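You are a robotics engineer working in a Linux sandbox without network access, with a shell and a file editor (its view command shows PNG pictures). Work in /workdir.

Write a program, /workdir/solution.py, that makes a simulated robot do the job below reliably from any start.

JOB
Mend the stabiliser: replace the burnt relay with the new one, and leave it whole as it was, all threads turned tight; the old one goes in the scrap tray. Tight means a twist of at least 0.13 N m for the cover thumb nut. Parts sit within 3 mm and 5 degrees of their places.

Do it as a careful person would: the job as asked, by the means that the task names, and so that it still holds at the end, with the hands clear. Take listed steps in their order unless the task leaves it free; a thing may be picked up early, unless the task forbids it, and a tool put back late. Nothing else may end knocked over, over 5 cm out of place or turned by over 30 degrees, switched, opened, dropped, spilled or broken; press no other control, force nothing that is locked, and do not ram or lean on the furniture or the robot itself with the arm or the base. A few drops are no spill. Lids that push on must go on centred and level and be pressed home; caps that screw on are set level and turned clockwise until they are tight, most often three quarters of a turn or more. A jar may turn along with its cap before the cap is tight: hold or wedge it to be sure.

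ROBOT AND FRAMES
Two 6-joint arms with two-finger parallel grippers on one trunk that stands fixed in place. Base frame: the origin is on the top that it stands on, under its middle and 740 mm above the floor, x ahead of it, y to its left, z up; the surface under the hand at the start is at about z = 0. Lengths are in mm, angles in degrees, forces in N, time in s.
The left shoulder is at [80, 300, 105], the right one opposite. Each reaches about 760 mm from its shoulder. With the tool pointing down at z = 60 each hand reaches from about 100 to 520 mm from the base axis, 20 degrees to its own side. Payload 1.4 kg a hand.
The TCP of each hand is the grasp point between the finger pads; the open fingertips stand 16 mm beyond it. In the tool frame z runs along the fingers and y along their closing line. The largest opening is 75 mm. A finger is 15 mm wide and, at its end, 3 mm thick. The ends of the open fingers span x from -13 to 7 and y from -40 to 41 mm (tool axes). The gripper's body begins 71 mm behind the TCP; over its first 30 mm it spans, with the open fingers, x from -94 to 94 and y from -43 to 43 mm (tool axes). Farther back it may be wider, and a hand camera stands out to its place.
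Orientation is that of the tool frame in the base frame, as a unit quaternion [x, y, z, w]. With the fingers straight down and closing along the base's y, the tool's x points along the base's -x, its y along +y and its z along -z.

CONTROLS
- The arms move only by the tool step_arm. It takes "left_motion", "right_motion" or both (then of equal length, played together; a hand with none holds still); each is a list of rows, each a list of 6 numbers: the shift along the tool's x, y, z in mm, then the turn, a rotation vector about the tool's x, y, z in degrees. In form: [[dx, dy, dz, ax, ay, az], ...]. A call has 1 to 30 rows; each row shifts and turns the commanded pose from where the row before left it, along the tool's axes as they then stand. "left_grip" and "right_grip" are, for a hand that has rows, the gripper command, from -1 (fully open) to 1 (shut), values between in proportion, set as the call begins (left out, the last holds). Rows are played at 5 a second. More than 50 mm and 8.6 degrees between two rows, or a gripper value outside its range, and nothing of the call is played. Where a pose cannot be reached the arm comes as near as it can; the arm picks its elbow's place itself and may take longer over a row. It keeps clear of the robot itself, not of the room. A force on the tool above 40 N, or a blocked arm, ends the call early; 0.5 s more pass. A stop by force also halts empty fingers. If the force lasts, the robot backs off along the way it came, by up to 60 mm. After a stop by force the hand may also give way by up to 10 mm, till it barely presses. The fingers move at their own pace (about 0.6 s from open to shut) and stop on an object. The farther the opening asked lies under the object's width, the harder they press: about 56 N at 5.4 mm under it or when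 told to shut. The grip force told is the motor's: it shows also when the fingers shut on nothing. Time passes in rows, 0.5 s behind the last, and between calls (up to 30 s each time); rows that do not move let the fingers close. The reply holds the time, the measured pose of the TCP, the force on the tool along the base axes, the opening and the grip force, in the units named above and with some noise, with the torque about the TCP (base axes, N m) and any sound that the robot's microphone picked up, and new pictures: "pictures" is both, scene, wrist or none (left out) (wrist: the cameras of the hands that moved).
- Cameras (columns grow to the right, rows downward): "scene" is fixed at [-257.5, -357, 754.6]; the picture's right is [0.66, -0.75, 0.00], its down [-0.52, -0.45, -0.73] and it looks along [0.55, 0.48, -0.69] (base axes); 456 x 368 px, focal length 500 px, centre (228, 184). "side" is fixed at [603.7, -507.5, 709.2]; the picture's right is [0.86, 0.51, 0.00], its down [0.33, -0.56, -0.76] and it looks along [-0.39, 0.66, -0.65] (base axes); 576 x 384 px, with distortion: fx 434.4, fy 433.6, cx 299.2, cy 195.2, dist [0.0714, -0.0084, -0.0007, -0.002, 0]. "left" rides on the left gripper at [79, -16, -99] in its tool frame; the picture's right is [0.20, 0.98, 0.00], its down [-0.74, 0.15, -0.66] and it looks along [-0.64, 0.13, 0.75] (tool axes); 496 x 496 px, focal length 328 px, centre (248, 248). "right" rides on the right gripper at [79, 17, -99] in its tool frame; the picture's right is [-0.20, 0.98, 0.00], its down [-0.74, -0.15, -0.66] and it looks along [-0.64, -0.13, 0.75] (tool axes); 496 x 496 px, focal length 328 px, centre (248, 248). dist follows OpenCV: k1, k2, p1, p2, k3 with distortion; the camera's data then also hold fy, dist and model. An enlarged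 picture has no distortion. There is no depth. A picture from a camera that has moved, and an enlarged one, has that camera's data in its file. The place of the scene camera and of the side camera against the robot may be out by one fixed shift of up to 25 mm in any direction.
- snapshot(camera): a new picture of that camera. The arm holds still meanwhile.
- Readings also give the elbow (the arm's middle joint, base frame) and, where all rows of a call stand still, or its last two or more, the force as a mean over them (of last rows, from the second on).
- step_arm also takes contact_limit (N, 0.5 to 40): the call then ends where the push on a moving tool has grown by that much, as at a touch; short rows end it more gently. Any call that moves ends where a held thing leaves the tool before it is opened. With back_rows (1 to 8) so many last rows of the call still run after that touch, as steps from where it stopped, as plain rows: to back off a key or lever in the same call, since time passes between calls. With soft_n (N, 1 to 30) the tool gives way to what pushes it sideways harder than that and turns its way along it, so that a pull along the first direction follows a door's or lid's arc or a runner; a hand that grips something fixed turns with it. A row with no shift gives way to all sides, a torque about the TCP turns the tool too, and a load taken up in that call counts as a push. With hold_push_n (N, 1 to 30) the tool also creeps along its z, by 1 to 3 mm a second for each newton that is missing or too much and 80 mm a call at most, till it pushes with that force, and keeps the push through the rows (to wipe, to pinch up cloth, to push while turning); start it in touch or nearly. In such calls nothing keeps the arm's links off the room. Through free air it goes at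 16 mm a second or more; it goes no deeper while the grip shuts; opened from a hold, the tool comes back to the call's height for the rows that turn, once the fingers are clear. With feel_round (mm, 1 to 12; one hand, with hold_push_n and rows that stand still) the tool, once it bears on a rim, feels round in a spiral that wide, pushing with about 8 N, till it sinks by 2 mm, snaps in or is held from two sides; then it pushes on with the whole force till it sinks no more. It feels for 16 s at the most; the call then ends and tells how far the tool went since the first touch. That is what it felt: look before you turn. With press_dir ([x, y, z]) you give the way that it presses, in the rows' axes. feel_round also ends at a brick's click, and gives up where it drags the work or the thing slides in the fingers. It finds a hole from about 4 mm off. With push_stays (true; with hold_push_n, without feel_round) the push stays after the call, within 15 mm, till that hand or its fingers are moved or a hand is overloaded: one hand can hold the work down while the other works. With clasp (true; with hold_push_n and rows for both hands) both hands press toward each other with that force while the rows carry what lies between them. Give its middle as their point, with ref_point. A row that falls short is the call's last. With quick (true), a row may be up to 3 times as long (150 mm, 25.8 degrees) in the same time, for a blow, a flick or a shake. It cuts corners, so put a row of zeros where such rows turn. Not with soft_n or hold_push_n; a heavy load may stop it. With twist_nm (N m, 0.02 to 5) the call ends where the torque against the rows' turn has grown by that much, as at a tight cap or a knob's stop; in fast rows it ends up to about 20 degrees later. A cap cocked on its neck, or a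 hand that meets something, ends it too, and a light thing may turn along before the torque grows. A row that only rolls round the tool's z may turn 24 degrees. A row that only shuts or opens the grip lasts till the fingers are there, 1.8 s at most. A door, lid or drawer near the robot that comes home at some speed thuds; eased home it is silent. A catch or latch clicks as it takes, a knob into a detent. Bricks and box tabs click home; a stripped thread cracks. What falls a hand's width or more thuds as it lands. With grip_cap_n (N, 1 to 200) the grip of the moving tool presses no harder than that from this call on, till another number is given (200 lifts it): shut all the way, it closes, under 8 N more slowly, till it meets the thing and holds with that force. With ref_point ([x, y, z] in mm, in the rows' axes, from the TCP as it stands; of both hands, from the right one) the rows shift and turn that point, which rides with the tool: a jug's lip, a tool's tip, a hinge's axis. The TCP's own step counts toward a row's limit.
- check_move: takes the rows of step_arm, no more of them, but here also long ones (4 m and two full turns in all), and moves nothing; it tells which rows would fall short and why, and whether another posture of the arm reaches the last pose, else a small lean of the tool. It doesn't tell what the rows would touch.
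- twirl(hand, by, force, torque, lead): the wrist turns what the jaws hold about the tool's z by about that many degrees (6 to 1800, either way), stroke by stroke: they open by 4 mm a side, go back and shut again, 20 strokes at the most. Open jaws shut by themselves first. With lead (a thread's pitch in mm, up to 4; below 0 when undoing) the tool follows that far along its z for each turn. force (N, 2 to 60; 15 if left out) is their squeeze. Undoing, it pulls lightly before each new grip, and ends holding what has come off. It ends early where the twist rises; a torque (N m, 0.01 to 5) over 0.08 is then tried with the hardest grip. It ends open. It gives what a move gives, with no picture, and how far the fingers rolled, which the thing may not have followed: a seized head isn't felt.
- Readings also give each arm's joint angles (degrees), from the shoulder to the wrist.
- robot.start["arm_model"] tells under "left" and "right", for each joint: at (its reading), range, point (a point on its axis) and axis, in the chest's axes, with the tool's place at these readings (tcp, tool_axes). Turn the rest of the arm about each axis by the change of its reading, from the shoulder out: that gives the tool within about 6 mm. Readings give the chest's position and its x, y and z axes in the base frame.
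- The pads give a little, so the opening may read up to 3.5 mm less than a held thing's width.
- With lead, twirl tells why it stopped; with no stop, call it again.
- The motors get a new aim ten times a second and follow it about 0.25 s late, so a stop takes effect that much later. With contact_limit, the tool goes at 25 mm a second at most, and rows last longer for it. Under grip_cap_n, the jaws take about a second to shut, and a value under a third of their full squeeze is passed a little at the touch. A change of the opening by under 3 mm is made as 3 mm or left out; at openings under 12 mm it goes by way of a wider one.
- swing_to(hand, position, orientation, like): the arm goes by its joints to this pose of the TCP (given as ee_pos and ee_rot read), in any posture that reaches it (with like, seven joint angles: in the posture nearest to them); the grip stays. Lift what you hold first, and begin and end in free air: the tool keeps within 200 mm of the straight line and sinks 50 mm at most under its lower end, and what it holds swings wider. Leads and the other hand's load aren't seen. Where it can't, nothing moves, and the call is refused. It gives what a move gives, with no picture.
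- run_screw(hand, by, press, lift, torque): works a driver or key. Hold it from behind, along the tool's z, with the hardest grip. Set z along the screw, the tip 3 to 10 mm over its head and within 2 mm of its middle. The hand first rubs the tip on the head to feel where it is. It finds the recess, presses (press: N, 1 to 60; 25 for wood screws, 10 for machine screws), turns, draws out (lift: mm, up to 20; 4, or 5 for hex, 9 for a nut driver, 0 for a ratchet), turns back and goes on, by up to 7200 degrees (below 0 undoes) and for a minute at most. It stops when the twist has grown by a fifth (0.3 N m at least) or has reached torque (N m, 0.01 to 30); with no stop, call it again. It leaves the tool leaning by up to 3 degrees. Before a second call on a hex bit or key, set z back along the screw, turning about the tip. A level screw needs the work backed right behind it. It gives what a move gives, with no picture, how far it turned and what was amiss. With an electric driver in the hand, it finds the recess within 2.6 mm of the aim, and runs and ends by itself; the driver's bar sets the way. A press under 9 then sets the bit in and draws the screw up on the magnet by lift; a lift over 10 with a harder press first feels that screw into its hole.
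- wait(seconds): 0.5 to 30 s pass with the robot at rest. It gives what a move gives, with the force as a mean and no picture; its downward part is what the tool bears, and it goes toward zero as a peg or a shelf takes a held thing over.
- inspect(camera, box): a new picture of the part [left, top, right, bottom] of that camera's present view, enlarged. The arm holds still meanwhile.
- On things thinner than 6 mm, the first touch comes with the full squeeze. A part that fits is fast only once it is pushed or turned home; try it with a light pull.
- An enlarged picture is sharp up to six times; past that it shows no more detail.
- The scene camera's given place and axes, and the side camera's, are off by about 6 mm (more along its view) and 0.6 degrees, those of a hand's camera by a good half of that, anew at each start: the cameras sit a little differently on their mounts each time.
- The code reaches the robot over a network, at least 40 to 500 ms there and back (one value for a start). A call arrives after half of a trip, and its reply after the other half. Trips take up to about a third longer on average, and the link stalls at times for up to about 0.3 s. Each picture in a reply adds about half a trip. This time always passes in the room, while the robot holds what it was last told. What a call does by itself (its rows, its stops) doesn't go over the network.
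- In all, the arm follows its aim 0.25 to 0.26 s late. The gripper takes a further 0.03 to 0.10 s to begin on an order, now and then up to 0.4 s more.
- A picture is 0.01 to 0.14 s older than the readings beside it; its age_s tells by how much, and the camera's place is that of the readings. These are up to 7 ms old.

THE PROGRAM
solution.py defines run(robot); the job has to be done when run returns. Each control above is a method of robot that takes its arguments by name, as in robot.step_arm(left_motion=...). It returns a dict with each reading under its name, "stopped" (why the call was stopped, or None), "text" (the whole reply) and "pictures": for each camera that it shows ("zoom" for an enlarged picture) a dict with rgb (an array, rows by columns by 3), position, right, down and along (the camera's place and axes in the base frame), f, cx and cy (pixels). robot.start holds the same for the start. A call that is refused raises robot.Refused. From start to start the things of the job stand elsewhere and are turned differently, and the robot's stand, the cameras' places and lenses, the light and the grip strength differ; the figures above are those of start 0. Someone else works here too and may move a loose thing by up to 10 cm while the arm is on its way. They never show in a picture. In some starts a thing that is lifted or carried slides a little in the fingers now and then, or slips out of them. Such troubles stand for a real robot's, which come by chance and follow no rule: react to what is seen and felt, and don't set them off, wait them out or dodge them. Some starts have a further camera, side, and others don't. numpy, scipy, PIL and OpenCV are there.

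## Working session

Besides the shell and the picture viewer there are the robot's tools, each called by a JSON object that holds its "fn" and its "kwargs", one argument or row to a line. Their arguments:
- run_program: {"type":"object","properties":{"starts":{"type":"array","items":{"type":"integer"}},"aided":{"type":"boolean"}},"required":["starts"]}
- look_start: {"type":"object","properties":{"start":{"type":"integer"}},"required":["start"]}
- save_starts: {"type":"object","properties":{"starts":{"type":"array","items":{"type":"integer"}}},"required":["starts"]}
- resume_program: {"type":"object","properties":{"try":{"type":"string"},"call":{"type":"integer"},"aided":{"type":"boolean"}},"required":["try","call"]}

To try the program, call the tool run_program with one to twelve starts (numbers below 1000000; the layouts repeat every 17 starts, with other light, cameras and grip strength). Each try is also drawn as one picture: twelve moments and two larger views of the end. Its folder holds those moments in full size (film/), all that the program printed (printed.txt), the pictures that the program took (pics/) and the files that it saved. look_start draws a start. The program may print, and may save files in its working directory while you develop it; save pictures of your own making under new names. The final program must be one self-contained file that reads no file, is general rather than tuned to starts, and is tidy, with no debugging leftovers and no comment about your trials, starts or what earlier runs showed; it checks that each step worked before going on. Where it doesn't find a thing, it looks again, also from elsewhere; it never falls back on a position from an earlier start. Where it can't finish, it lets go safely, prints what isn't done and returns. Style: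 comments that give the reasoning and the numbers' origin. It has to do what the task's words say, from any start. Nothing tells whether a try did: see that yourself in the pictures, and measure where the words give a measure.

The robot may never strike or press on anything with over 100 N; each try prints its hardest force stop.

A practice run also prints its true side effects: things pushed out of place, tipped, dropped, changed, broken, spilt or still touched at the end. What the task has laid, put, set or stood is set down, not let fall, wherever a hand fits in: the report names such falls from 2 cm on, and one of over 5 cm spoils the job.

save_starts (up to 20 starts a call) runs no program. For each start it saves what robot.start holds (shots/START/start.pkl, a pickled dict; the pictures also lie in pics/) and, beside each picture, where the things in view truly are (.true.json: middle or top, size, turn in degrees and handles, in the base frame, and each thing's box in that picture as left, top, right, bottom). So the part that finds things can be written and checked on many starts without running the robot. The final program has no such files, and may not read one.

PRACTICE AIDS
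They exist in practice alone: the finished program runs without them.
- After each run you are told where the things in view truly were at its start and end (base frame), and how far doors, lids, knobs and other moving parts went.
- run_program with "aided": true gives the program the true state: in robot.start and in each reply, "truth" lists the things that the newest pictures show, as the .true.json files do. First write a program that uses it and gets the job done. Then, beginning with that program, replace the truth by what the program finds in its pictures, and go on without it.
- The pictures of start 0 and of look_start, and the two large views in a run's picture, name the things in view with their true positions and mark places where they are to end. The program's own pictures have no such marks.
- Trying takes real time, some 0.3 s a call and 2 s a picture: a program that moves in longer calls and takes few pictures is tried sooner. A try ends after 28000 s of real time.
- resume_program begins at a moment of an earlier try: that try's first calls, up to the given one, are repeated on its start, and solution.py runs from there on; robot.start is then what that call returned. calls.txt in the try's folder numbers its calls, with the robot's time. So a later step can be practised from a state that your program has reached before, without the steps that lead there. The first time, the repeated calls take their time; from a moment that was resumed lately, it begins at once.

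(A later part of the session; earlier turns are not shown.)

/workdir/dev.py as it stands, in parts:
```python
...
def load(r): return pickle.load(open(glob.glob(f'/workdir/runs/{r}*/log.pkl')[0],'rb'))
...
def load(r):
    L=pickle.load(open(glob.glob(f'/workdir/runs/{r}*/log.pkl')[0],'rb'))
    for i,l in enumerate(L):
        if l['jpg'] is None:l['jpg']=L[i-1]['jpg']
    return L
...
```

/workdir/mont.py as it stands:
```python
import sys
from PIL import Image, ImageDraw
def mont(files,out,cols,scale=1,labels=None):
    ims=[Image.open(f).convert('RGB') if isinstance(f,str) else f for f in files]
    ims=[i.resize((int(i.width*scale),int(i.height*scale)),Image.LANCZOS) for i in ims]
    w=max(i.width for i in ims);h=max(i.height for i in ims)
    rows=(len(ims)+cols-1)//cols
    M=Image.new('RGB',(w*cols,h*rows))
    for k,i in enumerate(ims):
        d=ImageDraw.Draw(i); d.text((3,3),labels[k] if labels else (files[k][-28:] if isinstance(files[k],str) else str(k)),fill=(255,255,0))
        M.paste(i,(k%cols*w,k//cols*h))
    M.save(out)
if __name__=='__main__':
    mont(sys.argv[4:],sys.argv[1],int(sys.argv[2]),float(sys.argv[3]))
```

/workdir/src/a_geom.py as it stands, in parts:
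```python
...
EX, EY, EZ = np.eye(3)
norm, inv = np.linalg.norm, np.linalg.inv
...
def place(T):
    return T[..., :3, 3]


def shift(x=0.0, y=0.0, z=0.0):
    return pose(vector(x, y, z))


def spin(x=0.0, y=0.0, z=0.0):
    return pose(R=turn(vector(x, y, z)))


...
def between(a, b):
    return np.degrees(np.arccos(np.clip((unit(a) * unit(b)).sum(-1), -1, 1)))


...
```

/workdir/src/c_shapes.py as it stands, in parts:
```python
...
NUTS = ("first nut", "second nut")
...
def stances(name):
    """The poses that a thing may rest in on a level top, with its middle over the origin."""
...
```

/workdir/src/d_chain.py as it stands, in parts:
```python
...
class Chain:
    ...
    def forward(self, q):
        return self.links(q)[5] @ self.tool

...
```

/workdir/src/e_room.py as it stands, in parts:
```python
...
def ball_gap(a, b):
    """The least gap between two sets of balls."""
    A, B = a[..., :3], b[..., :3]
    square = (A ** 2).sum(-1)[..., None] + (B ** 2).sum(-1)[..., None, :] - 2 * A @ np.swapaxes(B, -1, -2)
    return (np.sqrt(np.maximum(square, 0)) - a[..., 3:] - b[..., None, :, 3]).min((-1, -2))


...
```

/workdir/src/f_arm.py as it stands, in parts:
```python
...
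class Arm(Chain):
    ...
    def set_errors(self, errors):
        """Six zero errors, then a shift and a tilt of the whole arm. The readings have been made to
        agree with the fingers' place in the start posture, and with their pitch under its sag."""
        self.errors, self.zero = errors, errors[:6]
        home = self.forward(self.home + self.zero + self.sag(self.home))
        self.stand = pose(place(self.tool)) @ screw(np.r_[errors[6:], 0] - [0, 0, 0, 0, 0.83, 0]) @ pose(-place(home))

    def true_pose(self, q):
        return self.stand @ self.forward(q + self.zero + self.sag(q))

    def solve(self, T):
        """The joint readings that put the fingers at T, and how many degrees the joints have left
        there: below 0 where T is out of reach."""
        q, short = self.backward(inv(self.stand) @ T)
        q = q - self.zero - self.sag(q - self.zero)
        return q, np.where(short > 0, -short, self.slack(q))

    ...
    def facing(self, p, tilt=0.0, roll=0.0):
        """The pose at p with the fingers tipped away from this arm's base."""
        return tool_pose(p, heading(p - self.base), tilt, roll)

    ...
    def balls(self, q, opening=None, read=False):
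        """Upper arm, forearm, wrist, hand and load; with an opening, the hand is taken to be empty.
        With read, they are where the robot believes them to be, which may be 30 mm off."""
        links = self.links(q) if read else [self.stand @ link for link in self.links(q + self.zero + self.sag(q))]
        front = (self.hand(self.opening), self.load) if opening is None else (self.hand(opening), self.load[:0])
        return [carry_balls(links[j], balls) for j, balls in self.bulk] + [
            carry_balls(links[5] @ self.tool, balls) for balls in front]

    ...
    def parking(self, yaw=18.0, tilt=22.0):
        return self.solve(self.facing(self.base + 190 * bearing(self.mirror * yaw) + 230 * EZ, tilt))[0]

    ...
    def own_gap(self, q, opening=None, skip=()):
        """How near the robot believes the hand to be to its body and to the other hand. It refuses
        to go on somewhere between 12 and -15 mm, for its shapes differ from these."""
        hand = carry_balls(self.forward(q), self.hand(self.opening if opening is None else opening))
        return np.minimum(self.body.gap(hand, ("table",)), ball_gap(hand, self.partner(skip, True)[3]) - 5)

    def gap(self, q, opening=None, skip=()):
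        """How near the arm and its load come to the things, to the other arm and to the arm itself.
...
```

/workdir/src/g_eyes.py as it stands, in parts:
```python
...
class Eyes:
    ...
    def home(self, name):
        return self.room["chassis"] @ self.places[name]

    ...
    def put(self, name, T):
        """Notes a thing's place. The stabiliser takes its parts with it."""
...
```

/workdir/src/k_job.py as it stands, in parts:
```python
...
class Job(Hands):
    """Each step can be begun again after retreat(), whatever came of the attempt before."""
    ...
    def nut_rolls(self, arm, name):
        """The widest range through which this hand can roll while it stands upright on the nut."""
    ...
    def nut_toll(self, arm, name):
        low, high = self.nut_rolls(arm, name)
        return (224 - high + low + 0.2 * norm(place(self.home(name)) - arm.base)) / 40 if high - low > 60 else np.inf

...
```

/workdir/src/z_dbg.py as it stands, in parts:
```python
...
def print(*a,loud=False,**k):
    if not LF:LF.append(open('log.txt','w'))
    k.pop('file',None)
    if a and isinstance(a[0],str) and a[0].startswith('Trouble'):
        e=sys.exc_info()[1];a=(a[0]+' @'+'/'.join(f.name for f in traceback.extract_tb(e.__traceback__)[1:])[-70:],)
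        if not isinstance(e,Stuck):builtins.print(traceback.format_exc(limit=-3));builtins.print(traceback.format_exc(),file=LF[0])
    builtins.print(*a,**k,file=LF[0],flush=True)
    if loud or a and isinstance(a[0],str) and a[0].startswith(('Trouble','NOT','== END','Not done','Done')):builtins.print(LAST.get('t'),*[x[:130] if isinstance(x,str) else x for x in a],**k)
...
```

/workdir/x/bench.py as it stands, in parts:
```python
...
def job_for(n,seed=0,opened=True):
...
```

{"fn": "resume_program", "kwargs": {
  "try": "042_start84",
  "call": 351,
  "aided": true
}}

```text
start 84: the program ran to its end; ended at 580 s after 25 calls; force stops 0; side effects: none; picture: runs/043_start84/film.png
truly, at the start (base frame, mm): stabiliser cover middle [253.0, -90.0, 99.0], turned -90.0 degrees; new relay middle [94.0, 168.0, 18.0], turned 178.0 degrees; cover thumb nut middle [289.0, -162.0, 129.0], turned -90.0 degrees; cover thumb nut middle [217.0, -18.0, 129.0], turned -90.0 degrees; scrap top [238.0, -320.0, 4.0], turned -90.0 degrees; leaflet middle [470.0, -42.0, 133.0], turned -89.0 degrees; voltage stabiliser middle [253.0, -90.0, 67.0], turned -90.0 degrees; scrap tray middle [238.0, -320.0, 13.0], turned -90.0 degrees; relay holder middle [107.0, 120.0, 10.0], turned -87.0 degrees
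truly, at the end (base frame, mm): stabiliser cover middle [497.0, 450.0, 53.0], turned -20.0 degrees; new relay middle [94.0, 168.0, 18.0], turned 178.0 degrees; cover thumb nut middle [399.0, -398.0, 7.0], turned -81.0 degrees; cover thumb nut middle [249.0, 100.0, 7.0], turned 2.0 degrees; scrap top [238.0, -320.0, 4.0], turned -90.0 degrees; relay holder middle [107.0, 120.0, 10.0], turned -87.0 degrees; voltage stabiliser middle [253.0, -90.0, 67.0], turned -90.0 degrees; leaflet middle [470.0, -42.0, 133.0], turned -89.0 degrees
572.7 h 33.69094881295092 [80.2 48.3 47.3 85.2 88.1 80.3] [-1.1 -5.9  2.5]
580.0 h 33.46858634659691 [80.2 47.8 48.3 84.3 88.  80.5] [0.7 2.4 5.7] [-54.7   5.3  81.   72.5  91.   -0.5]
580.0 == END call 376 t 580.0 real 24
```

```bash
cd /workdir; ls runs/043_start84/pics | grep png; python3 - <<'E'
from mont import mont
from PIL import Image
import glob
f=sorted(glob.glob('runs/043_start84/pics/*zoom*.png'))[-4:]
mont([Image.open(x).convert('RGB') for x in f],'v/a.png',2,1.3,f)
E
tail -12 runs/043_start84/steps.txt | cut -c1-300
```

```text
396_zoom.png
412_zoom.png
413_zoom.png
421_zoom.png
422_zoom.png
361 569.5 exp/lower r n1 p[90.3, 157.4, 78.1] f[-2.4, -6.9, -1.2] o50.0 q[80 48  0 48 85 88 81] | right joints allow a turn about the tool's z of: [30.0, -10.0]
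362 570.3 exp/lower r n1 p[89.8, 157.7, 78.1] f[0.4, -0.4, 1.7] o50.0 q[80 48  0 48 85 88 81] | right joints allow a turn about the tool's z of: [30.0, -10.0]
363 571.1 exp/lower r n1 p[89.9, 157.6, 77.9] f[-0.2, -0.5, 1.9] o50.0 q[80 48  0 48 85 88 81] | right joints allow a turn about the tool's z of: [30.0, -10.0]
364 571.9 exp/lower r n1 p[90.1, 157.6, 77.6] f[-1.9, -9.8, 0.4] o50.0 q[80 48  0 48 85 88 80] | right joints allow a turn about the tool's z of: [30.0, -10.0]
365 572.7 exp/lower r n1 p[89.5, 157.8, 77.6] f[-1.1, -5.9, 2.5] o50.0 q[80 48  0 47 85 88 80] | right joints allow a turn about the tool's z of: [30.0, -10.0]
368 573.8 exp/lift/move r n1 p[90.6, 158.4, 78.7] f[0.3, 4.4, 1.6] o50.0 q[80 48  0 47 85 88 80] | right joints allow a turn about the tool's z of: [30.0, -10.0]
369 575.4 exp/go l n5 p[264.0, 501.0, 216.8] f[-2.0, -3.4, -4.4] o0.0 q[-44  -4   0  87  76  90  -1] | left joints allow a turn about the tool's z of: [120.0, -120.0]
370 576.8 exp/go l n4 p[248.7, 571.8, 203.4] f[-1.7, -2.5, -2.6] o0.0 q[-55   5   0  81  72  91   0] | left joints allow a turn about the tool's z of: [120.0, -120.0]
371 577.6 exp/lower r n1 p[90.4, 158.5, 77.9] f[1.8, 4.8, 6.2] o50.0 q[80 48  0 47 85 88 80] | right joints allow a turn about the tool's z of: [30.0, -10.0]
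372 578.4 exp/lower r n1 p[90.3, 158.4, 77.8] f[2.7, 7.3, 7.3] o50.0 q[80 48  0 48 85 88 80] | right joints allow a turn about the tool's z of: [30.0, -10.0]
373 579.2 exp/lower r n1 p[88.9, 158.4, 77.4] f[1.7, 3.5, 5.8] o50.0 q[80 48  0 48 84 88 81] | right joints allow a turn about the tool's z of: [30.0, -10.0]
374 580.0 exp/lower r n1 p[89.3, 158.3, 77.3] f[0.7, 2.4, 5.7] o50.0 q[80 48  0 48 84 88 80] | right joints allow a turn about the tool's z of: [30.0, -10.0]
```

View /workdir/v/a.png

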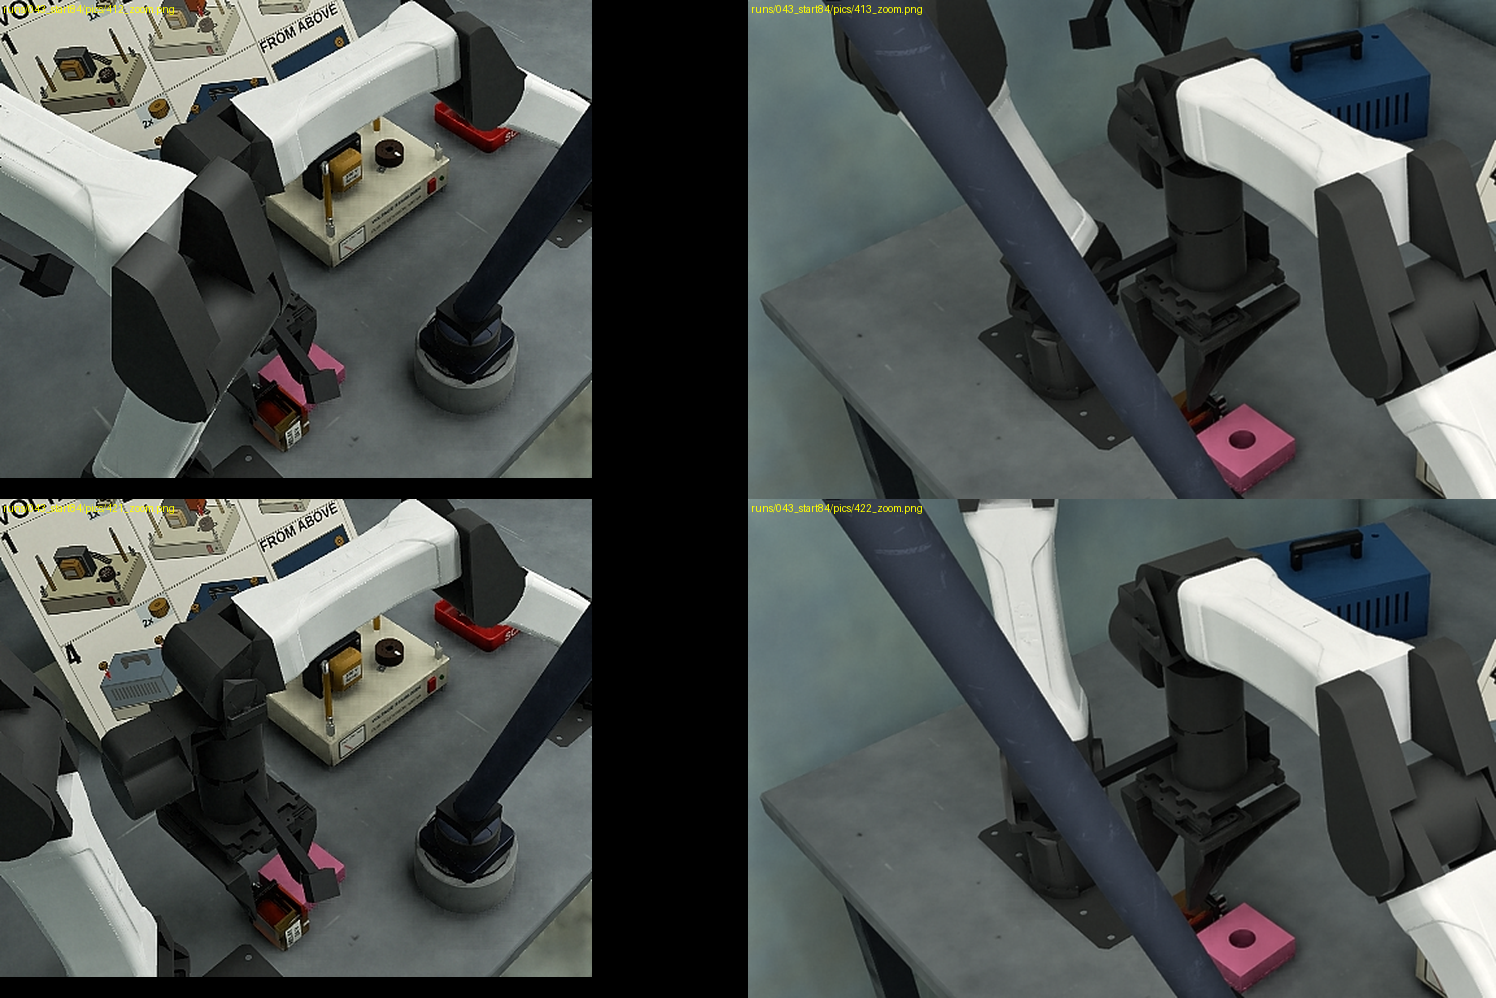

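```bash
cd /workdir; awk '$2>660 && $2<672 || $2>728 && $2<745' runs/042_start92/steps.txt | cut -c1-150; grep -n "lower\|check_hold\|confirm" runs/042_start92/log.txt | sed -n '/new relay/,$p' | sed -n 1,22p | cut -c1-170
```

```text
374 660.4 plug/fetch/pick/lower l n1 p[219.0, 223.4, 45.7] f[-1.2, 1.3, 5.0] o49.6 q[ 60 -21   0 146  59 140  93] | left joints allow a turn about the
375 661.4 plug/fetch/pick/lower l n1 p[219.5, 222.1, 45.2] f[-1.3, 2.3, 7.6] o50.0 q[ 60 -21   0 146  59 140  93] | left joints allow a turn about the
376 662.4 plug/fetch/pick/lower l n1 p[219.7, 222.7, 45.1] f[-1.3, -3.1, 8.1] o50.0 q[ 60 -20   0 146  59 140  94] | left joints allow a turn about th
377 663.6 plug/fetch/pick/lower l n1 p[219.4, 222.7, 44.7] f[-1.2, -2.2, 9.0] o50.0 q[ 60 -20   0 146  59 140  94] | left joints allow a turn about th
378 664.6 plug/fetch/pick/lower l n1 p[219.3, 223.2, 44.5] f[-3.6, -2.8, 10.5] o50.0 q[ 60 -21   0 146  59 140  94] | left joints allow a turn about t
379 665.6 plug/fetch/pick/lower l n1 p[219.1, 223.6, 44.2] f[-0.9, -2.6, 11.3] o50.0 q[ 60 -21   0 146  59 140  93] | left joints allow a turn about t
380 666.7 plug/fetch/pick/lower l n1 p[218.6, 223.6, 43.8] f[-0.9, -0.4, 14.3] o50.0 q[ 60 -21   0 146  59 140  93] | left joints allow a turn about t
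381 667.6 plug/fetch/pick/lower l n1 p[218.3, 223.4, 43.6] f[-0.3, -0.9, 14.8] o50.0 q[ 60 -21   0 146  59 140  93] | left joints allow a turn about t
382 668.6 plug/fetch/pick/lower l n1 p[218.4, 223.5, 42.7] f[0.3, -0.9, 15.7] o50.0 q[ 60 -20   0 146  59 140  94] | left joints allow a turn about th
383 669.7 plug/fetch/pick/lower l n1 p[218.9, 224.0, 42.4] f[-2.4, -2.1, 18.1] o50.0 q[ 60 -21   0 147  58 140  93] | left joints allow a turn about t
384 670.8 plug/fetch/pick/lower l n1 p[218.8, 223.7, 42.3] f[-1.1, 0.2, 19.6] o50.0 q[ 60 -21   0 147  58 140  93] | left joints allow a turn about th
419 728.3 plug/fetch/leave/set_down/carry_over/go l n11 p[294.7, 309.6, 63.1] f[-2.1, -1.2, -0.7] o34.4 q[  7  -1   0 120  63  90 -64] | left joints a
421 730.0 plug/fetch/leave/set_down/move l n2 p[298.9, 311.5, 36.6] f[-0.8, -1.7, 1.4] o34.4 q[  7   2   0 124  56  90 -64] | left joints allow a turn
422 731.0 plug/fetch/leave/set_down/lower l n1 p[295.1, 312.1, 32.3] f[0.7, -0.6, 1.0] o34.4 q[  7   2   0 125  56  90 -65] | left joints allow a turn
423 732.0 plug/fetch/leave/set_down/lower l n1 p[295.4, 311.9, 30.2] f[-0.7, -0.5, 0.8] o34.4 q[  7   2   0 125  55  90 -65] | left joints allow a tur
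424 733.1 plug/fetch/leave/set_down/lower l n1 p[294.7, 311.7, 27.5] f[-0.1, 1.1, 0.9] o34.4 q[  7   2   0 125  55  90 -64] | left joints allow a turn
425 734.1 plug/fetch/leave/set_down/lower l n1 p[295.6, 312.5, 24.0] f[-0.9, -1.2, -0.3] o34.4 q[  7   2   0 126  54  90 -64] | left joints allow a tu
426 735.2 plug/fetch/leave/set_down/lower l n1 p[296.0, 311.5, 21.9] f[-0.3, 0.4, 1.7] o34.4 q[  7   3   0 126  53  90 -64] | left joints allow a turn
427 736.2 plug/fetch/leave/set_down/lower l n1 p[295.8, 312.1, 20.3] f[1.0, -0.2, 3.2] o34.4 q[  7   3   0 127  53  90 -64] | left joints allow a turn
428 737.3 plug/fetch/leave/set_down/lower l n1 p[295.9, 312.3, 20.2] f[1.3, -0.8, 6.6] o34.4 q[  7   3   0 127  53  90 -64] | left joints allow a turn
429 738.3 plug/fetch/leave/set_down/lower l n1 p[295.9, 312.2, 20.1] f[-0.7, -1.7, 8.8] o34.4 q[  7   3   0 127  53  90 -64] | left joints allow a tur
430 739.4 plug/fetch/leave/set_down/lower l n1 p[296.0, 311.9, 19.9] f[0.9, -0.2, 11.1] o34.4 q[  7   3   0 127  52  90 -64] | left joints allow a tur
431 740.5 plug/fetch/leave/set_down/let_go/rest l n3 p[293.4, 312.2, 15.9] f[-0.3, -0.2, 1.2] o50.4 q[  7   3   0 127  52  90 -64] | left joints allow
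432 742.1 plug/fetch/leave/set_down/lift/move l n4 p[292.4, 312.1, 50.6] f[-0.8, 0.0, -3.5] o50.4 q[  7   1   0 122  61  90 -64] | left joints allow a
433 743.3 plug/fetch/leave/examine/study/visit/go/rest l n1 p[292.8, 312.6, 51.3] f[0.1, -0.2, -2.5] o75.2 q[  7   1   0 121  61  90 -64] | left joint
23:   [188] find_parts/study/confirm new relay 0.71 114 [ 0.4 -0.   0.4 -0.3 -1.   0.1]
25:   [189] undo/confirm cover 0.94 94 [-0.2  0.1 -0.1  0.1 -0.1  0.1]
26:   [190] undo/confirm cover 0.86 93 [ 0.3  0.   0.1 -0.1  0.   0.1]
37:   [191] o/put_aside/leave/set_down/carry_over/check_hold first nut 0.93 27 [ 0.9 -0.1  0.4 -0.  -0.  -0. ]
38:   [192] o/put_aside/leave/set_down/carry_over/check_hold first nut 0.98 27 [ 0.3 -0.1  0.9 -0.   1.6  0. ]
39:   lower undo/put_aside/leave/set_down (-5, 4, 3) [-0.2  0.1  0.2] [-0.3 -0.4 -0.2] [0.8 0.4 1.3]
41:   [193] undo/put_aside/leave/confirm first nut 0.98 58 [-0.4  2.1 -0.1  0.   0.  -0.3]
43:   [194] undo/confirm cover 0.76 103 [-0.1 -1.5 -0.4  0.1 -0.  -0.3]
44:   [195] undo/confirm cover 0.89 95 [ 0.2 -0.2 -0.3 -0.1 -0.1 -0. ]
55:   [196] o/put_aside/leave/set_down/carry_over/check_hold second nut 0.36 27 [-0.1  0.  -0.1  0.   0.  -0. ]
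56:   [197] o/put_aside/leave/set_down/carry_over/check_hold second nut 0.88 28 [-1.6 -0.1 -1.  -0.   1.7 -0. ]
57:   lower undo/put_aside/leave/set_down (-5, 4, 3) [ 0.3  0.4 -0.1] [ 1.2 -0.3 -3.6] [ 4.2 -1.5  7.8]
59:   [198] undo/put_aside/leave/confirm second nut 0.89 58 [-1.4  2.1 -1.6  0.1  0.2 -0.2]
62:   [199] take_cover_off/fetch/pick/confirm cover 0.9 76 [-1.   0.6  0.1  0.1  0.   0.1]
63:   lower take_cover_off/fetch/pick (1.5, 6) [-0.2 -0.1  0.2] [-0.4  0.6 -1. ] [-0.4  1.3 -0.9]
64:   [200] take_cover_off/fetch/pick/confirm cover 0.86 44 [ 1.1 -0.   0.3 -0.   0.   0.3]
65:   [201] f/put_aside/leave/set_down/carry_over/check_hold cover 0.98 48 [-0.1  0.2  0.1  0.1  0.   0.1]
66:   [202] f/put_aside/leave/set_down/carry_over/check_hold cover 0.98 48 [-0.1  0.2  0.1  0.1  0.   0.1]
67:   lower r_off/put_aside/leave/set_down (-5, 4, 3) [-0.   0.6  0. ] [ 0.9 -0.1  2.7] [ 1.4  0.1 -1.6]
69:   [203] take_cover_off/put_aside/leave/confirm cover 0.96 75 [-1.4  0.1  1.1 -0.2  0.1  0.4]
71:   [204] look_inside/study/confirm chassis 0.86 250 [-1.7  1.3  0.3 -0.1  0.3 -0.1]
74:   [207] look_inside/read_key/study/confirm burnt relay 0.6 101 [ 2.7  0.1 -2.   0.  -0.2 -0. ]
```

```bash
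cd /workdir; grep -A14 "== 7" runs/042_start87/log.txt | cut -c1-170; echo; grep -A16 "== 7" runs/042_start83/log.txt | cut -c1-170; echo; grep -B3 -A8 "second nut doesn" runs/042_start80/log.txt | cut -c1-170; echo;  grep -A14 "== 10" runs/042_start105/log.txt | cut -c1-170
```

```text
== 7 put it in the scrap tray call 363 t 674.9 real 743
MOVE tray [  2.1 -30.2   0. ]
   [232] scrap/carry_over/check_hold burnt relay 0.99 58 [-0.  -0.6 -0.5 -0.1  0.3  0.2]
   [233] scrap/carry_over/check_hold burnt relay 0.99 58 [-0.  -0.6 -0.5 -0.1  0.3  0.2]
   [234] scrap/confirm tray 0.46 78 [-2.9 -1.2  0.   0.   0.   3.4]
   [235] scrap/set_down/carry_over/check_hold burnt relay 0.99 58 [-0.  -0.   0.1 -0.   0.1  0.1]
   [236] scrap/set_down/carry_over/check_hold burnt relay 0.99 58 [-0.  -0.   0.1  0.   0.1  0.1]
   lower scrap/set_down (-5, 4, 3) [-0.9  0.4  0.4] [ 1.4  2.1 -5.3] [ 0.2 -1.9  3.8]
  set down [ 248.5 -334.1   23.7] 45
   [237] scrap/check_tray/confirm tray 0.47 92 [ 0.6 -4.2  0.3  0.  -0.   0.2]
== 8 plug the new relay in call 384 t 701.9 real 790
MOVE holder [ 2.9 49.6  0. ]
   [253] identify right new relay [  28.4 -100.6   -0. ] 0.86 113 [  29.4 -100.8   17.5] 90
   [254] plug/examine/study/confirm new relay 0.86 113 [ 0.  -0.8 -0.   0.  -0.  -0. ]
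  move new relay left b60 [-0.  -4.3 31.5] [226.3 159.   24. ]

== 7 put it in the scrap tray call 337 t 522.9 real 631
MOVE tray [29.  49.1  0. ]
   [265] scrap/carry_over/check_hold burnt relay 0.9 65 [-0.1  0.7 -0.2  0.   0.2  0. ]
   [266] scrap/carry_over/check_hold burnt relay 0.9 65 [-0.   0.7 -0.3 -0.   0.2  0. ]
   [267] scrap/confirm tray 0.06 65 [ 7.5 -5.   0.  -0.1 -0.1 -3.9]
Trouble: the tray doesn't show in its place. @scrap/confirm
   [294] identify scene tray [ 268. -224.    0.] 0.83 62 [ 243.1 -215.5    2. ] 0
  found tray 533.8 [ 243.1 -215.5    2. ] -1 truth ([238.0, -220.0, 13.0], -90.0, 0)
   [321] identify left tray [ 243.1 -215.5    0. ] 0.82 106 [ 241.1 -220.9    2. ] 0
   [322] recover/find_again/study/confirm tray 0.84 106 [ 0.  -0.1 -3.2  1.   0.  -0.2]
   [323] scrap/carry_over/check_hold burnt relay 0.89 64 [ 0.1  0.   0.  -0.1 -0.1 -0. ]
   [324] scrap/carry_over/check_hold burnt relay 0.89 64 [ 0.1  0.   0.  -0.1 -0.1 -0.1]
   [325] scrap/confirm tray 0.9 73 [-3.1  0.7 -0.7  0.  -0.  -0.1]
   [326] scrap/set_down/carry_over/check_hold burnt relay 0.89 64 [ 0.  -0.   0.  -0.  -0.  -0.1]
   [327] scrap/set_down/carry_over/check_hold burnt relay 0.89 64 [ 0.  -0.   0.  -0.  -0.  -0.1]
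   lower scrap/set_down (-5, 4, 3) [-1.1  1.6 -1.8] [ -4.2 -20.6  89.3] [-1.2  0.6  0.6]
Trouble: something is in the way of the burnt relay. @scrap/w/set_down

== 11 tighten the second nut call 725 t 1062.0 real 1306
  move second nut right b0 [ 0.  0. 19.] None
   [873] screw_on/fetch/pick/confirm second nut 0.0 59 [0. 0. 0. 0. 0. 0.]
Trouble: the second nut doesn't show in its place. @<lambda>/screw_on/fetch/pick/confirm
   [875] identify side second nut [ 456. -232.    0.] 1.0 56 [ 456.7 -227.6    6.5] 0
  found second nut 1079.9 [ 456.7 -227.6    6.5] -4 truth 
   [877] identify right second nut [ 456.7 -227.6    0. ] 0.98 58 [ 457.9 -225.5    6.5] 0
   [878] recover/find_again/study/confirm second nut 0.98 59 [-0.   0.1 -0.8 -0.1  0.2 -0.3]
  move second nut right b0 [ 0.  0. 19.] None
   [879] screw_on/fetch/pick/confirm second nut 0.98 59 [-1.  -1.5 -0.7 -0.1 -0.  -0.1]
   lower screw_on/fetch/pick (1.5, 6) [0.  0.2 0. ] [ 0.6 -0.3 -0.9] [0.1 0.7 1.3]
   [880] screw_on/fetch/pick/confirm second nut 0.92 58 [ 0.4 -0.8 -0.8 -0.1 -0.   0. ]

== 10 tighten the first nut call 562 t 915.2 real 1085
MOVE first nut [-65.3  49.5   0. ]
  move first nut left b0 [ 0.  0. 19.] None
   [824] screw_on/fetch/pick/confirm first nut 0.14 59 [ 0.9 -0.2 -0.1 -0.  -0.   0. ]
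Trouble: the first nut doesn't show in its place. @<lambda>/screw_on/fetch/pick/confirm
   [826] identify scene first nut [452. 304.   0.] 0.95 56 [452.1 300.7   6.4] 0
  found first nut 935.5 [452.1 300.7   6.4] -6 truth 
   [828] identify left first nut [452.1 300.7   0. ] 0.99 59 [450.6 299.1   6.4] 0
   [829] recover/find_again/study/confirm first nut 0.98 59 [-0.  -0.  -1.2 -0.   0.2 -0.5]
  move first nut left b0 [ 0.  0. 19.] None
   [830] screw_on/fetch/pick/confirm first nut 0.14 59 [-0.4 -1.9 -0.2 -0.  -0.  -0. ]
Trouble: the first nut doesn't show in its place. @<lambda>/screw_on/fetch/pick/confirm
   [832] identify scene first nut [384. 324.   0.] 0.93 56 [380.7 322.1   6.4] 0
  found first nut 955.4 [380.7 322.1   6.4] -7 truth 
   [834] identify left first nut [380.7 322.1   0. ] 0.97 60 [379.4 320.3   6.5] 0
```

```bash
cd /workdir; grep -n "   ! " runs/042_start92/log.txt | grep -v twist | cut -c1-220 | head; sed -n '/== 10/,/== 11/p' runs/042_start92/log.txt | grep "stroke\|lower\|tight" | cut -c1-130 | sed -n '1,12p;30,36p'; sed -n '/== 10/,/== 11/p' runs/042_start92/log.txt | grep -c stroke
```

```text
92:   ! 561.4  pop pull/bear
138:   ! 740.5 stopped in row 1 (left hand): the force on the tool passed its limit at 40 N (the readings are from after the stop); the  plug/fetch/leave/set_down/let_go/rest
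171:   ! 866.9  snap plug/bear
256:   ! 1278.6 stopped in row 5 (left hand): the force on the tool passed its limit at 40 N (the readings are from after the stop); the  screw_on/stroke/roll
260:   ! 1322.4 stopped in row 9 (left hand): the torque grew by the amount asked; the commanded pose is now the measured one  screw_on/stroke/roll
287:   ! 1483.4 stopped in row 11 (right hand): the torque grew by the amount asked; the commanded pose is now the measured one  screw_on/stroke/roll
== 10 tighten the first nut call 611 t 1007.6 real 1172
   lower screw_on/fetch/pick (1.5, 6) [0.  0.1 0.2] [ 0.4  0.3 -0.7] [-4.4  1.7 -0.1]
   lower screw_on/insert (8, 5, 11) [ 2.3  1.4 -0. ] [ 1.1 -0.2 10.8] [0.4 0.9 5. ]
   lower screw_on/insert (8, 5, 11) [2.  1.2 0.1] [-0.4  0.3 10.6] [-0.6  1.6  4.1]
   lower screw_on/insert (8, 5, 11) [2.3 1.5 0. ] [ 0.2 -0.9 10.6] [ 1.4 -1.4  6.5]
   lower screw_on/insert (8, 5, 11) [2.2 1.3 0. ] [ 0.3 -0.1 10.3] [-0.7  1.3  4.4]
   lower screw_on/insert (8, 5, 11) [ 1.4  1.  -0. ] [ 0.9 -0.2  5.6] [ 0.5 -0.7  0.5]
   stroke (np.float64(-116.0), np.float64(116.0), 30) [-1.  -0.1 -0.9] [-1.6  3.7  0.5] 0.05 19.6 -41 []
   stroke (np.float64(-116.0), np.float64(116.0), 30) [-1.   0.9 -1.4] [-2.8  4.2  0. ] 0.07 20.8 -37 []
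   stroke (np.float64(-116.0), np.float64(116.0), 30) [-0.8  0.   0.1] [-2.3  3.3  0.6] 0.13 19.6 -37 []
   stroke (np.float64(-116.0), np.float64(116.0), 30) [-2.1  1.   4.5] [-3.1  3.8  0.1] 0.05 20.8 -44 []
   stroke (np.float64(-116.0), np.float64(116.0), 30) [-0.6  0.2 -0. ] [-0.1 -0.9  1.4] 0.09 19.6 -31 []
   stroke (np.float64(-116.0), np.float64(116.0), 30) [ 1.1 -0.6 -2.1] [ 2.4 -0.7  0.5] -0.31 19.6 -9 []
   stroke (np.float64(-60.0), np.float64(-60.0)) [0.3 0.1 0.4] [ 6.5 -6.4  4.6] -0.36 20.0 -57 []
  tight True 0.06 0.34 19.2 11
== 11 tighten the second nut call 827 t 1337.6 real 1476
24
```

```bash
cd /workdir; awk '$2>1085 && $2<1130 || $2>1268 && $2<1285' runs/042_start92/steps.txt | grep -v lower | cut -c1-330 | sed 's/joints allow a turn about the tool.s z of//' | tail -22
```

```text
681 1098.5 screw_on/insert/move l n2 p[218.5, -11.6, 154.0] f[-0.8, 0.6, -0.8] o20.4 q[58 25  0 67 86 89 34] | left : [160.0, -80.0] / stops so far: 1, the hardest at 40 N
682 1099.6 screw_on/insert/move l n2 p[221.7, -15.4, 166.0] f[2.8, -4.5, 1.6] o20.4 q[58 23  0 67 85 89 34] | left : [160.0, -80.0] / stops so far: 1, the hardest at 40 N
683 1100.8 screw_on/insert/move l n2 p[220.8, -13.6, 166.3] f[1.7, -3.1, 1.7] o20.4 q[58 23  0 67 85 89 34] | left : [160.0, -80.0] / stops so far: 1, the hardest at 40 N
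684 1102.1 screw_on/insert/move l n2 p[219.6, -10.8, 166.8] f[-0.1, -1.0, -0.9] o20.4 q[58 23  0 67 86 89 34] | left : [160.0, -80.0] / stops so far: 1, the hardest at 40 N
697 1114.3 screw_on/insert/move l n2 p[218.5, -10.0, 152.6] f[0.5, -0.4, 0.1] o20.4 q[58 24  0 68 86 89 34] | left : [160.0, -80.0] / stops so far: 1, the hardest at 40 N
698 1115.5 screw_on/insert/move l n2 p[217.8, -9.0, 164.2] f[0.4, 0.1, -2.8] o20.4 q[58 23  0 68 86 89 34] | left : [160.0, -80.0] / stops so far: 1, the hardest at 40 N
699 1116.5 screw_on/insert/move l n1 p[219.9, -11.6, 169.3] f[-1.5, 4.3, -4.5] o20.4 q[58 22  0 67 86 89 34] | left : [160.0, -80.0] / stops so far: 1, the hardest at 40 N
700 1117.7 screw_on/insert/move l n2 p[219.7, -11.1, 170.9] f[-1.2, 1.7, -2.3] o20.4 q[58 22  0 66 86 89 34] | left : [160.0, -80.0] / stops so far: 1, the hardest at 40 N
796 1269.3 screw_on/stroke/roll l n12 p[219.7, -11.4, 144.7] f[-1.8, 4.1, 0.1] o20.0 q[60 28  0 66 86 89 18] | left hand out of reach, approached as far as the arm can: row 7 (row 7: joint 4 at its end (1 is at the shoulder); short by 2.0 mm and 19.0 degrees) / left : [140.0, -100.0] / st
797 1271.7 screw_on/stroke/roll l n7 p[217.3, -10.7, 143.7] f[1.4, -2.1, 0.6] o38.4 q[ 56  14   0  84  83  89 108] | left : [230.0, 0.0] / stops so far: 1, the hardest at 40 N
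798 1272.7 screw_on/stroke/move l n1 p[217.6, -10.9, 145.2] f[-2.7, 3.4, -2.6] o38.4 q[ 56  15   0  84  83  89 108] | left : [90.0, -10.0] / stops so far: 1, the hardest at 40 N
799 1273.7 screw_on/stroke/move l n1 p[219.5, -12.1, 145.0] f[-2.0, 0.4, -1.2] o38.4 q[ 56  15   0  83  83  89 107] | left : [80.0, -10.0] / stops so far: 1, the hardest at 40 N
800 1276.8 screw_on/stroke/roll l n12 p[220.0, -10.8, 145.9] f[-3.8, 5.8, 0.3] o20.0 q[60 29  0 64 88 88 11] | left hand out of reach, approached as far as the arm can: row 7 (row 7: joint 4 at its end (1 is at the shoulder); short by 3.0 mm and 11.0 degrees) / left : [130.0, -110.0] / st
801 1278.6 screw_on/stroke/roll l n7 p[217.8, -13.4, 142.5] f[-1.5, 1.0, -1.1] o37.6 q[59 28  0 65 87 88 26] | left : [150.0, -90.0] / stops so far: 2, the hardest at 40 N / stopped in row 5 (left hand): the force on the tool passed its limit at 40 N (the readings are from after the stop)
802 1282.4 screw_on/stroke/move l n15 p[219.1, -14.0, 142.1] f[2.0, -3.9, 1.0] o37.6 q[ 56  16   0  82  83  89 106] | left : [80.0, -10.0] / stops so far: 2, the hardest at 40 N
803 1283.5 screw_on/stroke/move l n1 p[219.3, -12.9, 143.5] f[2.3, -2.5, 1.1] o37.6 q[ 56  16   0  83  83  89 107] | left : [90.0, -10.0] / stops so far: 2, the hardest at 40 N
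```

```bash
cd /workdir; for d in runs/04[012]*; do s=${d##*start}; n=$(grep "stroke/roll" $d/steps.txt | grep -c "at its end"); t=$(grep -c "stroke/roll" $d/steps.txt); echo -n "$s(L$((s%17))):$n/$t "; done; echo; cat > x/c2.py <<'E'
exec(open('x/bench.py').read())
for n in (0,1,2,8):
  for seed in (0,1,2,3):
    j,t=job_for(n,seed,False);o=[]
    for name in NUTS:
        for a in j.arms:
            rolls=np.arange(-116,117,4.);c=place(j.home(name))+20*EZ
            q,sl=a.solve(a.facing(c,0,rolls));q4=a.solve(a.facing(c+6*EZ,0,rolls))[0][:,3]
            lo,hi=j.nut_rolls(a,name)
            o.append(f'{a.side[0]} r{norm((c-a.base)[:2]):.0f} [{lo:.0f},{hi:.0f}] J4 {q[:,3].min():.1f}-{q[:,3].max():.1f}({q4.max():.1f}) toll {j.nut_toll(a,name):.1f}')
    print(n,' | '.join(x for x in o if 'inf' not in x))
E
python3 -c "exec(open('x/c2.py').read())"
```

```text
51(L0):0/84 52(L1):0/86 54(L3):0/84 55(L4):0/84 56(L5):0/86 58(L7):0/40 60(L9):0/86 62(L11):0/64 63(L12):0/84 64(L13):0/40 65(L14):0/84 67(L16):0/40 68(L0):0/84 69(L1):0/86 70(L2):0/40 71(L3):0/84 72(L4):0/84 73(L5):0/86 74(L6):0/84 75(L7):0/40 76(L8):0/84 77(L9):0/86 78(L10):0/86 79(L11):0/84 104(L2):0/84 105(L3):0/84 80(L12):0/84 81(L13):0/86 82(L14):0/84 83(L15):0/84 84(L16):0/40 85(L0):0/84 87(L2):0/84 88(L3):0/62 92(L7):18/106 94(L9):0/86 
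0 l r269 [-116,116] J4 79.5-80.2(81.6) toll 1.3 | r r330 [-116,116] J4 80.3-84.4(85.9) toll 1.6
0 l r269 [-116,116] J4 80.9-81.9(83.2) toll 1.3 | r r330 [-116,116] J4 82.0-86.4(87.9) toll 1.6
0 l r269 [-116,112] J4 83.7-84.8(86.2) toll 1.4 | r r330 [-116,116] J4 80.2-84.3(85.8) toll 1.6
0 l r269 [-116,116] J4 82.0-83.2(84.6) toll 1.3 | r r330 [-116,116] J4 82.0-86.7(88.2) toll 1.6
1 l r199 [-116,116] J4 79.9-82.8(84.2) toll 1.0 | l r360 [-116,116] J4 81.8-88.3(89.9) toll 1.7 | r r339 [-116,116] J4 80.7-85.5(87.0) toll 1.6
1 l r199 [-116,116] J4 81.2-84.1(85.4) toll 1.0 | l r360 [-116,116] J4 83.4-90.3(91.9) toll 1.7 | r r339 [-116,116] J4 82.2-87.2(88.7) toll 1.6
1 l r199 [-116,112] J4 83.9-86.7(88.0) toll 1.1 | l r360 [44,112] J4 86.3-93.8(95.4) toll 5.8 | r r339 [-116,116] J4 80.6-85.4(87.0) toll 1.6
1 l r199 [-116,116] J4 82.2-84.7(86.0) toll 1.0 | l r360 [-116,-32] J4 85.1-92.9(94.7) toll 5.4 | r r339 [-116,116] J4 82.6-87.9(89.4) toll 1.6
2 l r355 [-116,116] J4 81.4-87.5(89.1) toll 1.7 | r r323 [-116,116] J4 80.1-83.8(85.2) toll 1.5 | r r267 [-116,116] J4 79.5-80.2(81.6) toll 1.3
2 l r355 [-116,116] J4 83.0-89.4(90.9) toll 1.7 | r r323 [-116,116] J4 81.5-85.4(86.8) toll 1.5 | r r267 [-116,116] J4 80.9-81.8(83.2) toll 1.3
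2 l r355 [28,112] J4 85.9-92.7(94.3) toll 5.4 | r r323 [-116,116] J4 80.0-83.7(85.2) toll 1.5 | r r267 [-116,116] J4 79.4-80.1(81.5) toll 1.3
2 l r355 [8,116] J4 84.6-91.9(93.6) toll 4.8 | r r323 [-116,116] J4 81.9-86.0(87.5) toll 1.5 | r r267 [-116,116] J4 81.2-82.3(83.7) toll 1.3
8 l r243 [-116,116] J4 79.6-80.5(81.8) toll 1.2 | r r298 [-116,116] J4 79.6-81.7(83.2) toll 1.4
8 l r243 [-116,116] J4 81.0-81.8(83.2) toll 1.2 | r r298 [-116,116] J4 81.2-83.5(84.9) toll 1.4
8 l r243 [-116,112] J4 83.8-84.5(85.9) toll 1.3 | r r298 [-116,116] J4 79.5-81.7(83.1) toll 1.4
8 l r243 [-116,116] J4 82.1-82.7(84.0) toll 1.2 | r r298 [-116,116] J4 81.1-83.7(85.1) toll 1.4
```

```bash
cd /workdir; cat > x/c1.py <<'E'
from dev import *
def jb(run,k):
    st=pickle.load(open(f'runs/{run}/states.pkl','rb'))[k]
    class R: start=st['start']
    j=Job(R);j.room.things=st['things'];j.room.table=st['table']
    for a,d in zip(j.arms,st['arms']):a.__dict__.update(d);a.set_errors(a.errors);a.q=a.parking();a.read=a.forward(a.q)
    j.__dict__.update(st['more']);return j
E
python3 - <<'E'
exec(open('x/c1.py').read())
j=jb('042_start92',8);l,r=j.arms
j.room.put('new relay',shift(222.6,227.4)@spin(z=128-90)@stances('new relay')[0])
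q=np.array([60,-21,146,59,140,93.]);l.q=q;l.opening=50
B=l.balls(q)
print(place(l.true_pose(q)),between(l.true_pose(q)[:3,2],-EZ),'own',l.own_gap(q),'true body',l.body.gap(B[3],('table',)),'upper',ball_gap(B[3],B[0]),'fore',ball_gap(B[3],B[1]),'gap',l.gap(q,50,('new relay',)))
for n,b in zip('upper fore wrist hand'.split(),B):
    print(n,{k:round(float(j.room.gap(b,[x for x in (*j.room.things,'table') if x!=k]))) for k in j.room.things if j.room.gap(b,[x for x in (*j.room.things,'table') if x!=k])<50},round(b[:,2].min()))
print(B[3][[np.argmin([l.body.gap(b[None],('table',)) for b in B[3]])]], B[3][-4:].round())
E
grep -n "pick/confirm new relay\|lower.*pick" runs/042_start92/log.txt | sed -n 3,8p | cut -c1-170
```

```text
[217.3  216.59  46.48] 50.85067624874855 own 31.667431581885317 true body 30.930521824692036 upper 82.29550223866741 fore 25.550369043180822 gap 23.524863159757444
upper {'left': 5} 178
fore {} 259
wrist {} 184
hand {'left': 34, 'holder': 49, 'new relay': -4} 33
[[143.3  217.71 106.34  24.  ]] [[158. 181. 160.  42.]
 [112. 130.  49.  25.]
 [122. 140.  81.  15.]
 [132. 151. 115.  15.]]
118:   [427] plug/fetch/pick/confirm new relay 0.46 127 [-2.9  4.8 -1.4 -0.1  0.1  5.5]
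119:   lower plug/fetch/pick (1.5, 6) [-0.1  0.9  0.1] [ 2.1 -0.2 10.5] [-1.1  0.2 19.6]
132:   [590] plug/fetch/pick/confirm new relay 0.92 148 [ 0.5 -0.8 -0.6 -0.1  0.  -0.4]
133:   lower plug/fetch/pick (1.5, 6) [-0.2  0.  -0. ] [ 0.5  0.5 -0.3] [-0.1 -1.   1.4]
134:   [591] plug/fetch/pick/confirm new relay 0.94 121 [ 0.9 -0.7  0.3 -0.1 -0.3 -0. ]
143:   [627] plug/fetch/pick/confirm new relay 0.99 104 [-0.  -1.4  2.6  0.  -0.2 -0.1]
```

```bash
cd /workdir; sed -n 108,118p runs/042_start92/log.txt | cut -c1-150; python3 dev.py 042_start92 426 427
```

```text
Trouble: the new relay doesn't show in its place. @plug/examine/study/confirm
   [312] identify scene new relay [248.  -60.  103.4] 0.37 144 [233.4 -41.5 120.9] 90
   [360] identify scene new relay [ 236. -140.   62.] 0.29 135 [ 243.4 -132.8   79.5] 90
   [376] identify side new relay [220. 224.   0.] 0.84 140 [222.6 227.4  17.5] 90
  found new relay 627.8 [222.6 227.4  17.5] 128 truth ([229.0, 220.0, 18.0], 128.0, 90)
   [408] identify left new relay [222.6 227.4  -0. ] 0.87 112 [224.  226.8  17.5] 90
   [409] recover/find_again/study/confirm new relay 0.85 112 [ 0.1 -0.6  0.   0.   0.1 -0. ]
   [425] identify left new relay [224.  226.9  -0. ] 0.74 110 [221.8 230.1  24.3] 180
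   [426] plug/examine/study/confirm new relay 0.8 110 [-0.3 -0.  -0.2 -0.1  0.6 -0. ]
  move new relay left b130 [-10.    0.   17.6] [300.  284.7  17.5]
   [427] plug/fetch/pick/confirm new relay 0.46 127 [-2.9  4.8 -1.4 -0.1  0.1  5.5]
```

View /workdir/v/a.png

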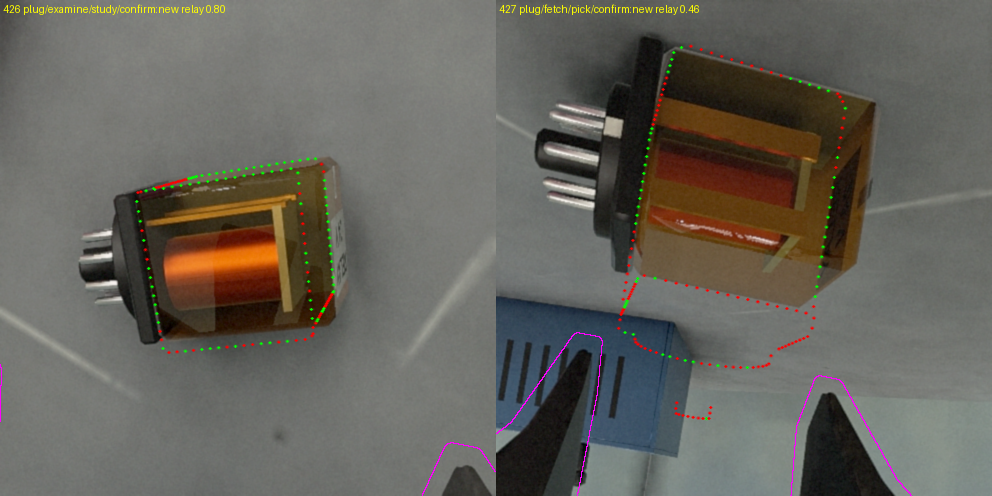

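```bash
cd /workdir; python3 - <<'E'
import re,glob,collections,numpy as np
D=collections.defaultdict(list);low=[]
for f in sorted(glob.glob('runs/04[12]*/log.txt')):
    L=open(f).read().split('\n')
    for i,l in enumerate(L):
        m=re.match(r'\s+\[(\d+)\] (\S*confirm) (.*?) (\d\.\d+) (\d+) \[',l)
        if m:
            q,c=float(m[4]),int(m[5]);me=q*min(1,c/35)**.5;n=m[3].replace('first ','').replace('second ','')
            D[n].append(me)
            if .3<me<.62:low.append((f[5:-8],m[1],m[2][-30:],n,q,c,'T' if L[i+1].startswith('Trouble') else ''))
for n,v in D.items():print(n,len(v),np.percentile([x for x in v if x>.45],[1,5,25,50]).round(2))
for l in low:print(*l)
E
```

```text
holder 95 [0.59 0.71 0.83 0.98]
tray 77 [0.46 0.63 0.86 0.92]
new relay 261 [0.67 0.73 0.85 0.9 ]
cover 430 [0.74 0.81 0.86 0.89]
nut 154 [0.74 0.89 0.96 0.98]
chassis 151 [0.77 0.79 0.85 0.88]
burnt relay 79 [0.52 0.62 0.72 0.86]
041_start68 586 scrap/confirm tray 0.47 62 
041_start68 589 scrap/check_tray/confirm tray 0.46 101 
041_start70 525 e_cover_off/fetch/pick/confirm cover 0.52 47 
041_start70 535 pull/pick/confirm burnt relay 0.31 86 T
041_start70 554 pull/pick/confirm burnt relay 0.5 95 
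041_start70 555 pull/pick/confirm burnt relay 0.53 83 T
041_start70 591 pull/pick/confirm burnt relay 0.31 80 T
041_start70 610 pull/pick/confirm burnt relay 0.35 98 T
041_start73 272 /leave/stand_up/insert/confirm holder 1.0 8 
041_start73 338 /leave/stand_up/insert/confirm holder 1.0 13 
041_start75 731 recover/study/confirm nut 0.47 47 
041_start79 1016 examine/read_key/study/confirm new relay 0.6 129 
042_start104 232 _inside/read_key/study/confirm burnt relay 0.6 102 
042_start81 254 plug/fetch/pick/confirm new relay 0.35 126 T
042_start81 393 ut_cover_on/fetch/pick/confirm cover 0.37 79 T
042_start82 294 /leave/stand_up/insert/confirm holder 0.55 11 
042_start83 355 /leave/stand_up/insert/confirm holder 0.35 46 T
042_start87 234 scrap/confirm tray 0.46 78 
042_start87 237 scrap/check_tray/confirm tray 0.47 92 
042_start92 207 _inside/read_key/study/confirm burnt relay 0.6 101 
042_start92 427 plug/fetch/pick/confirm new relay 0.46 127 
042_start92 646 ut_cover_on/fetch/pick/confirm cover 0.44 75 T
```

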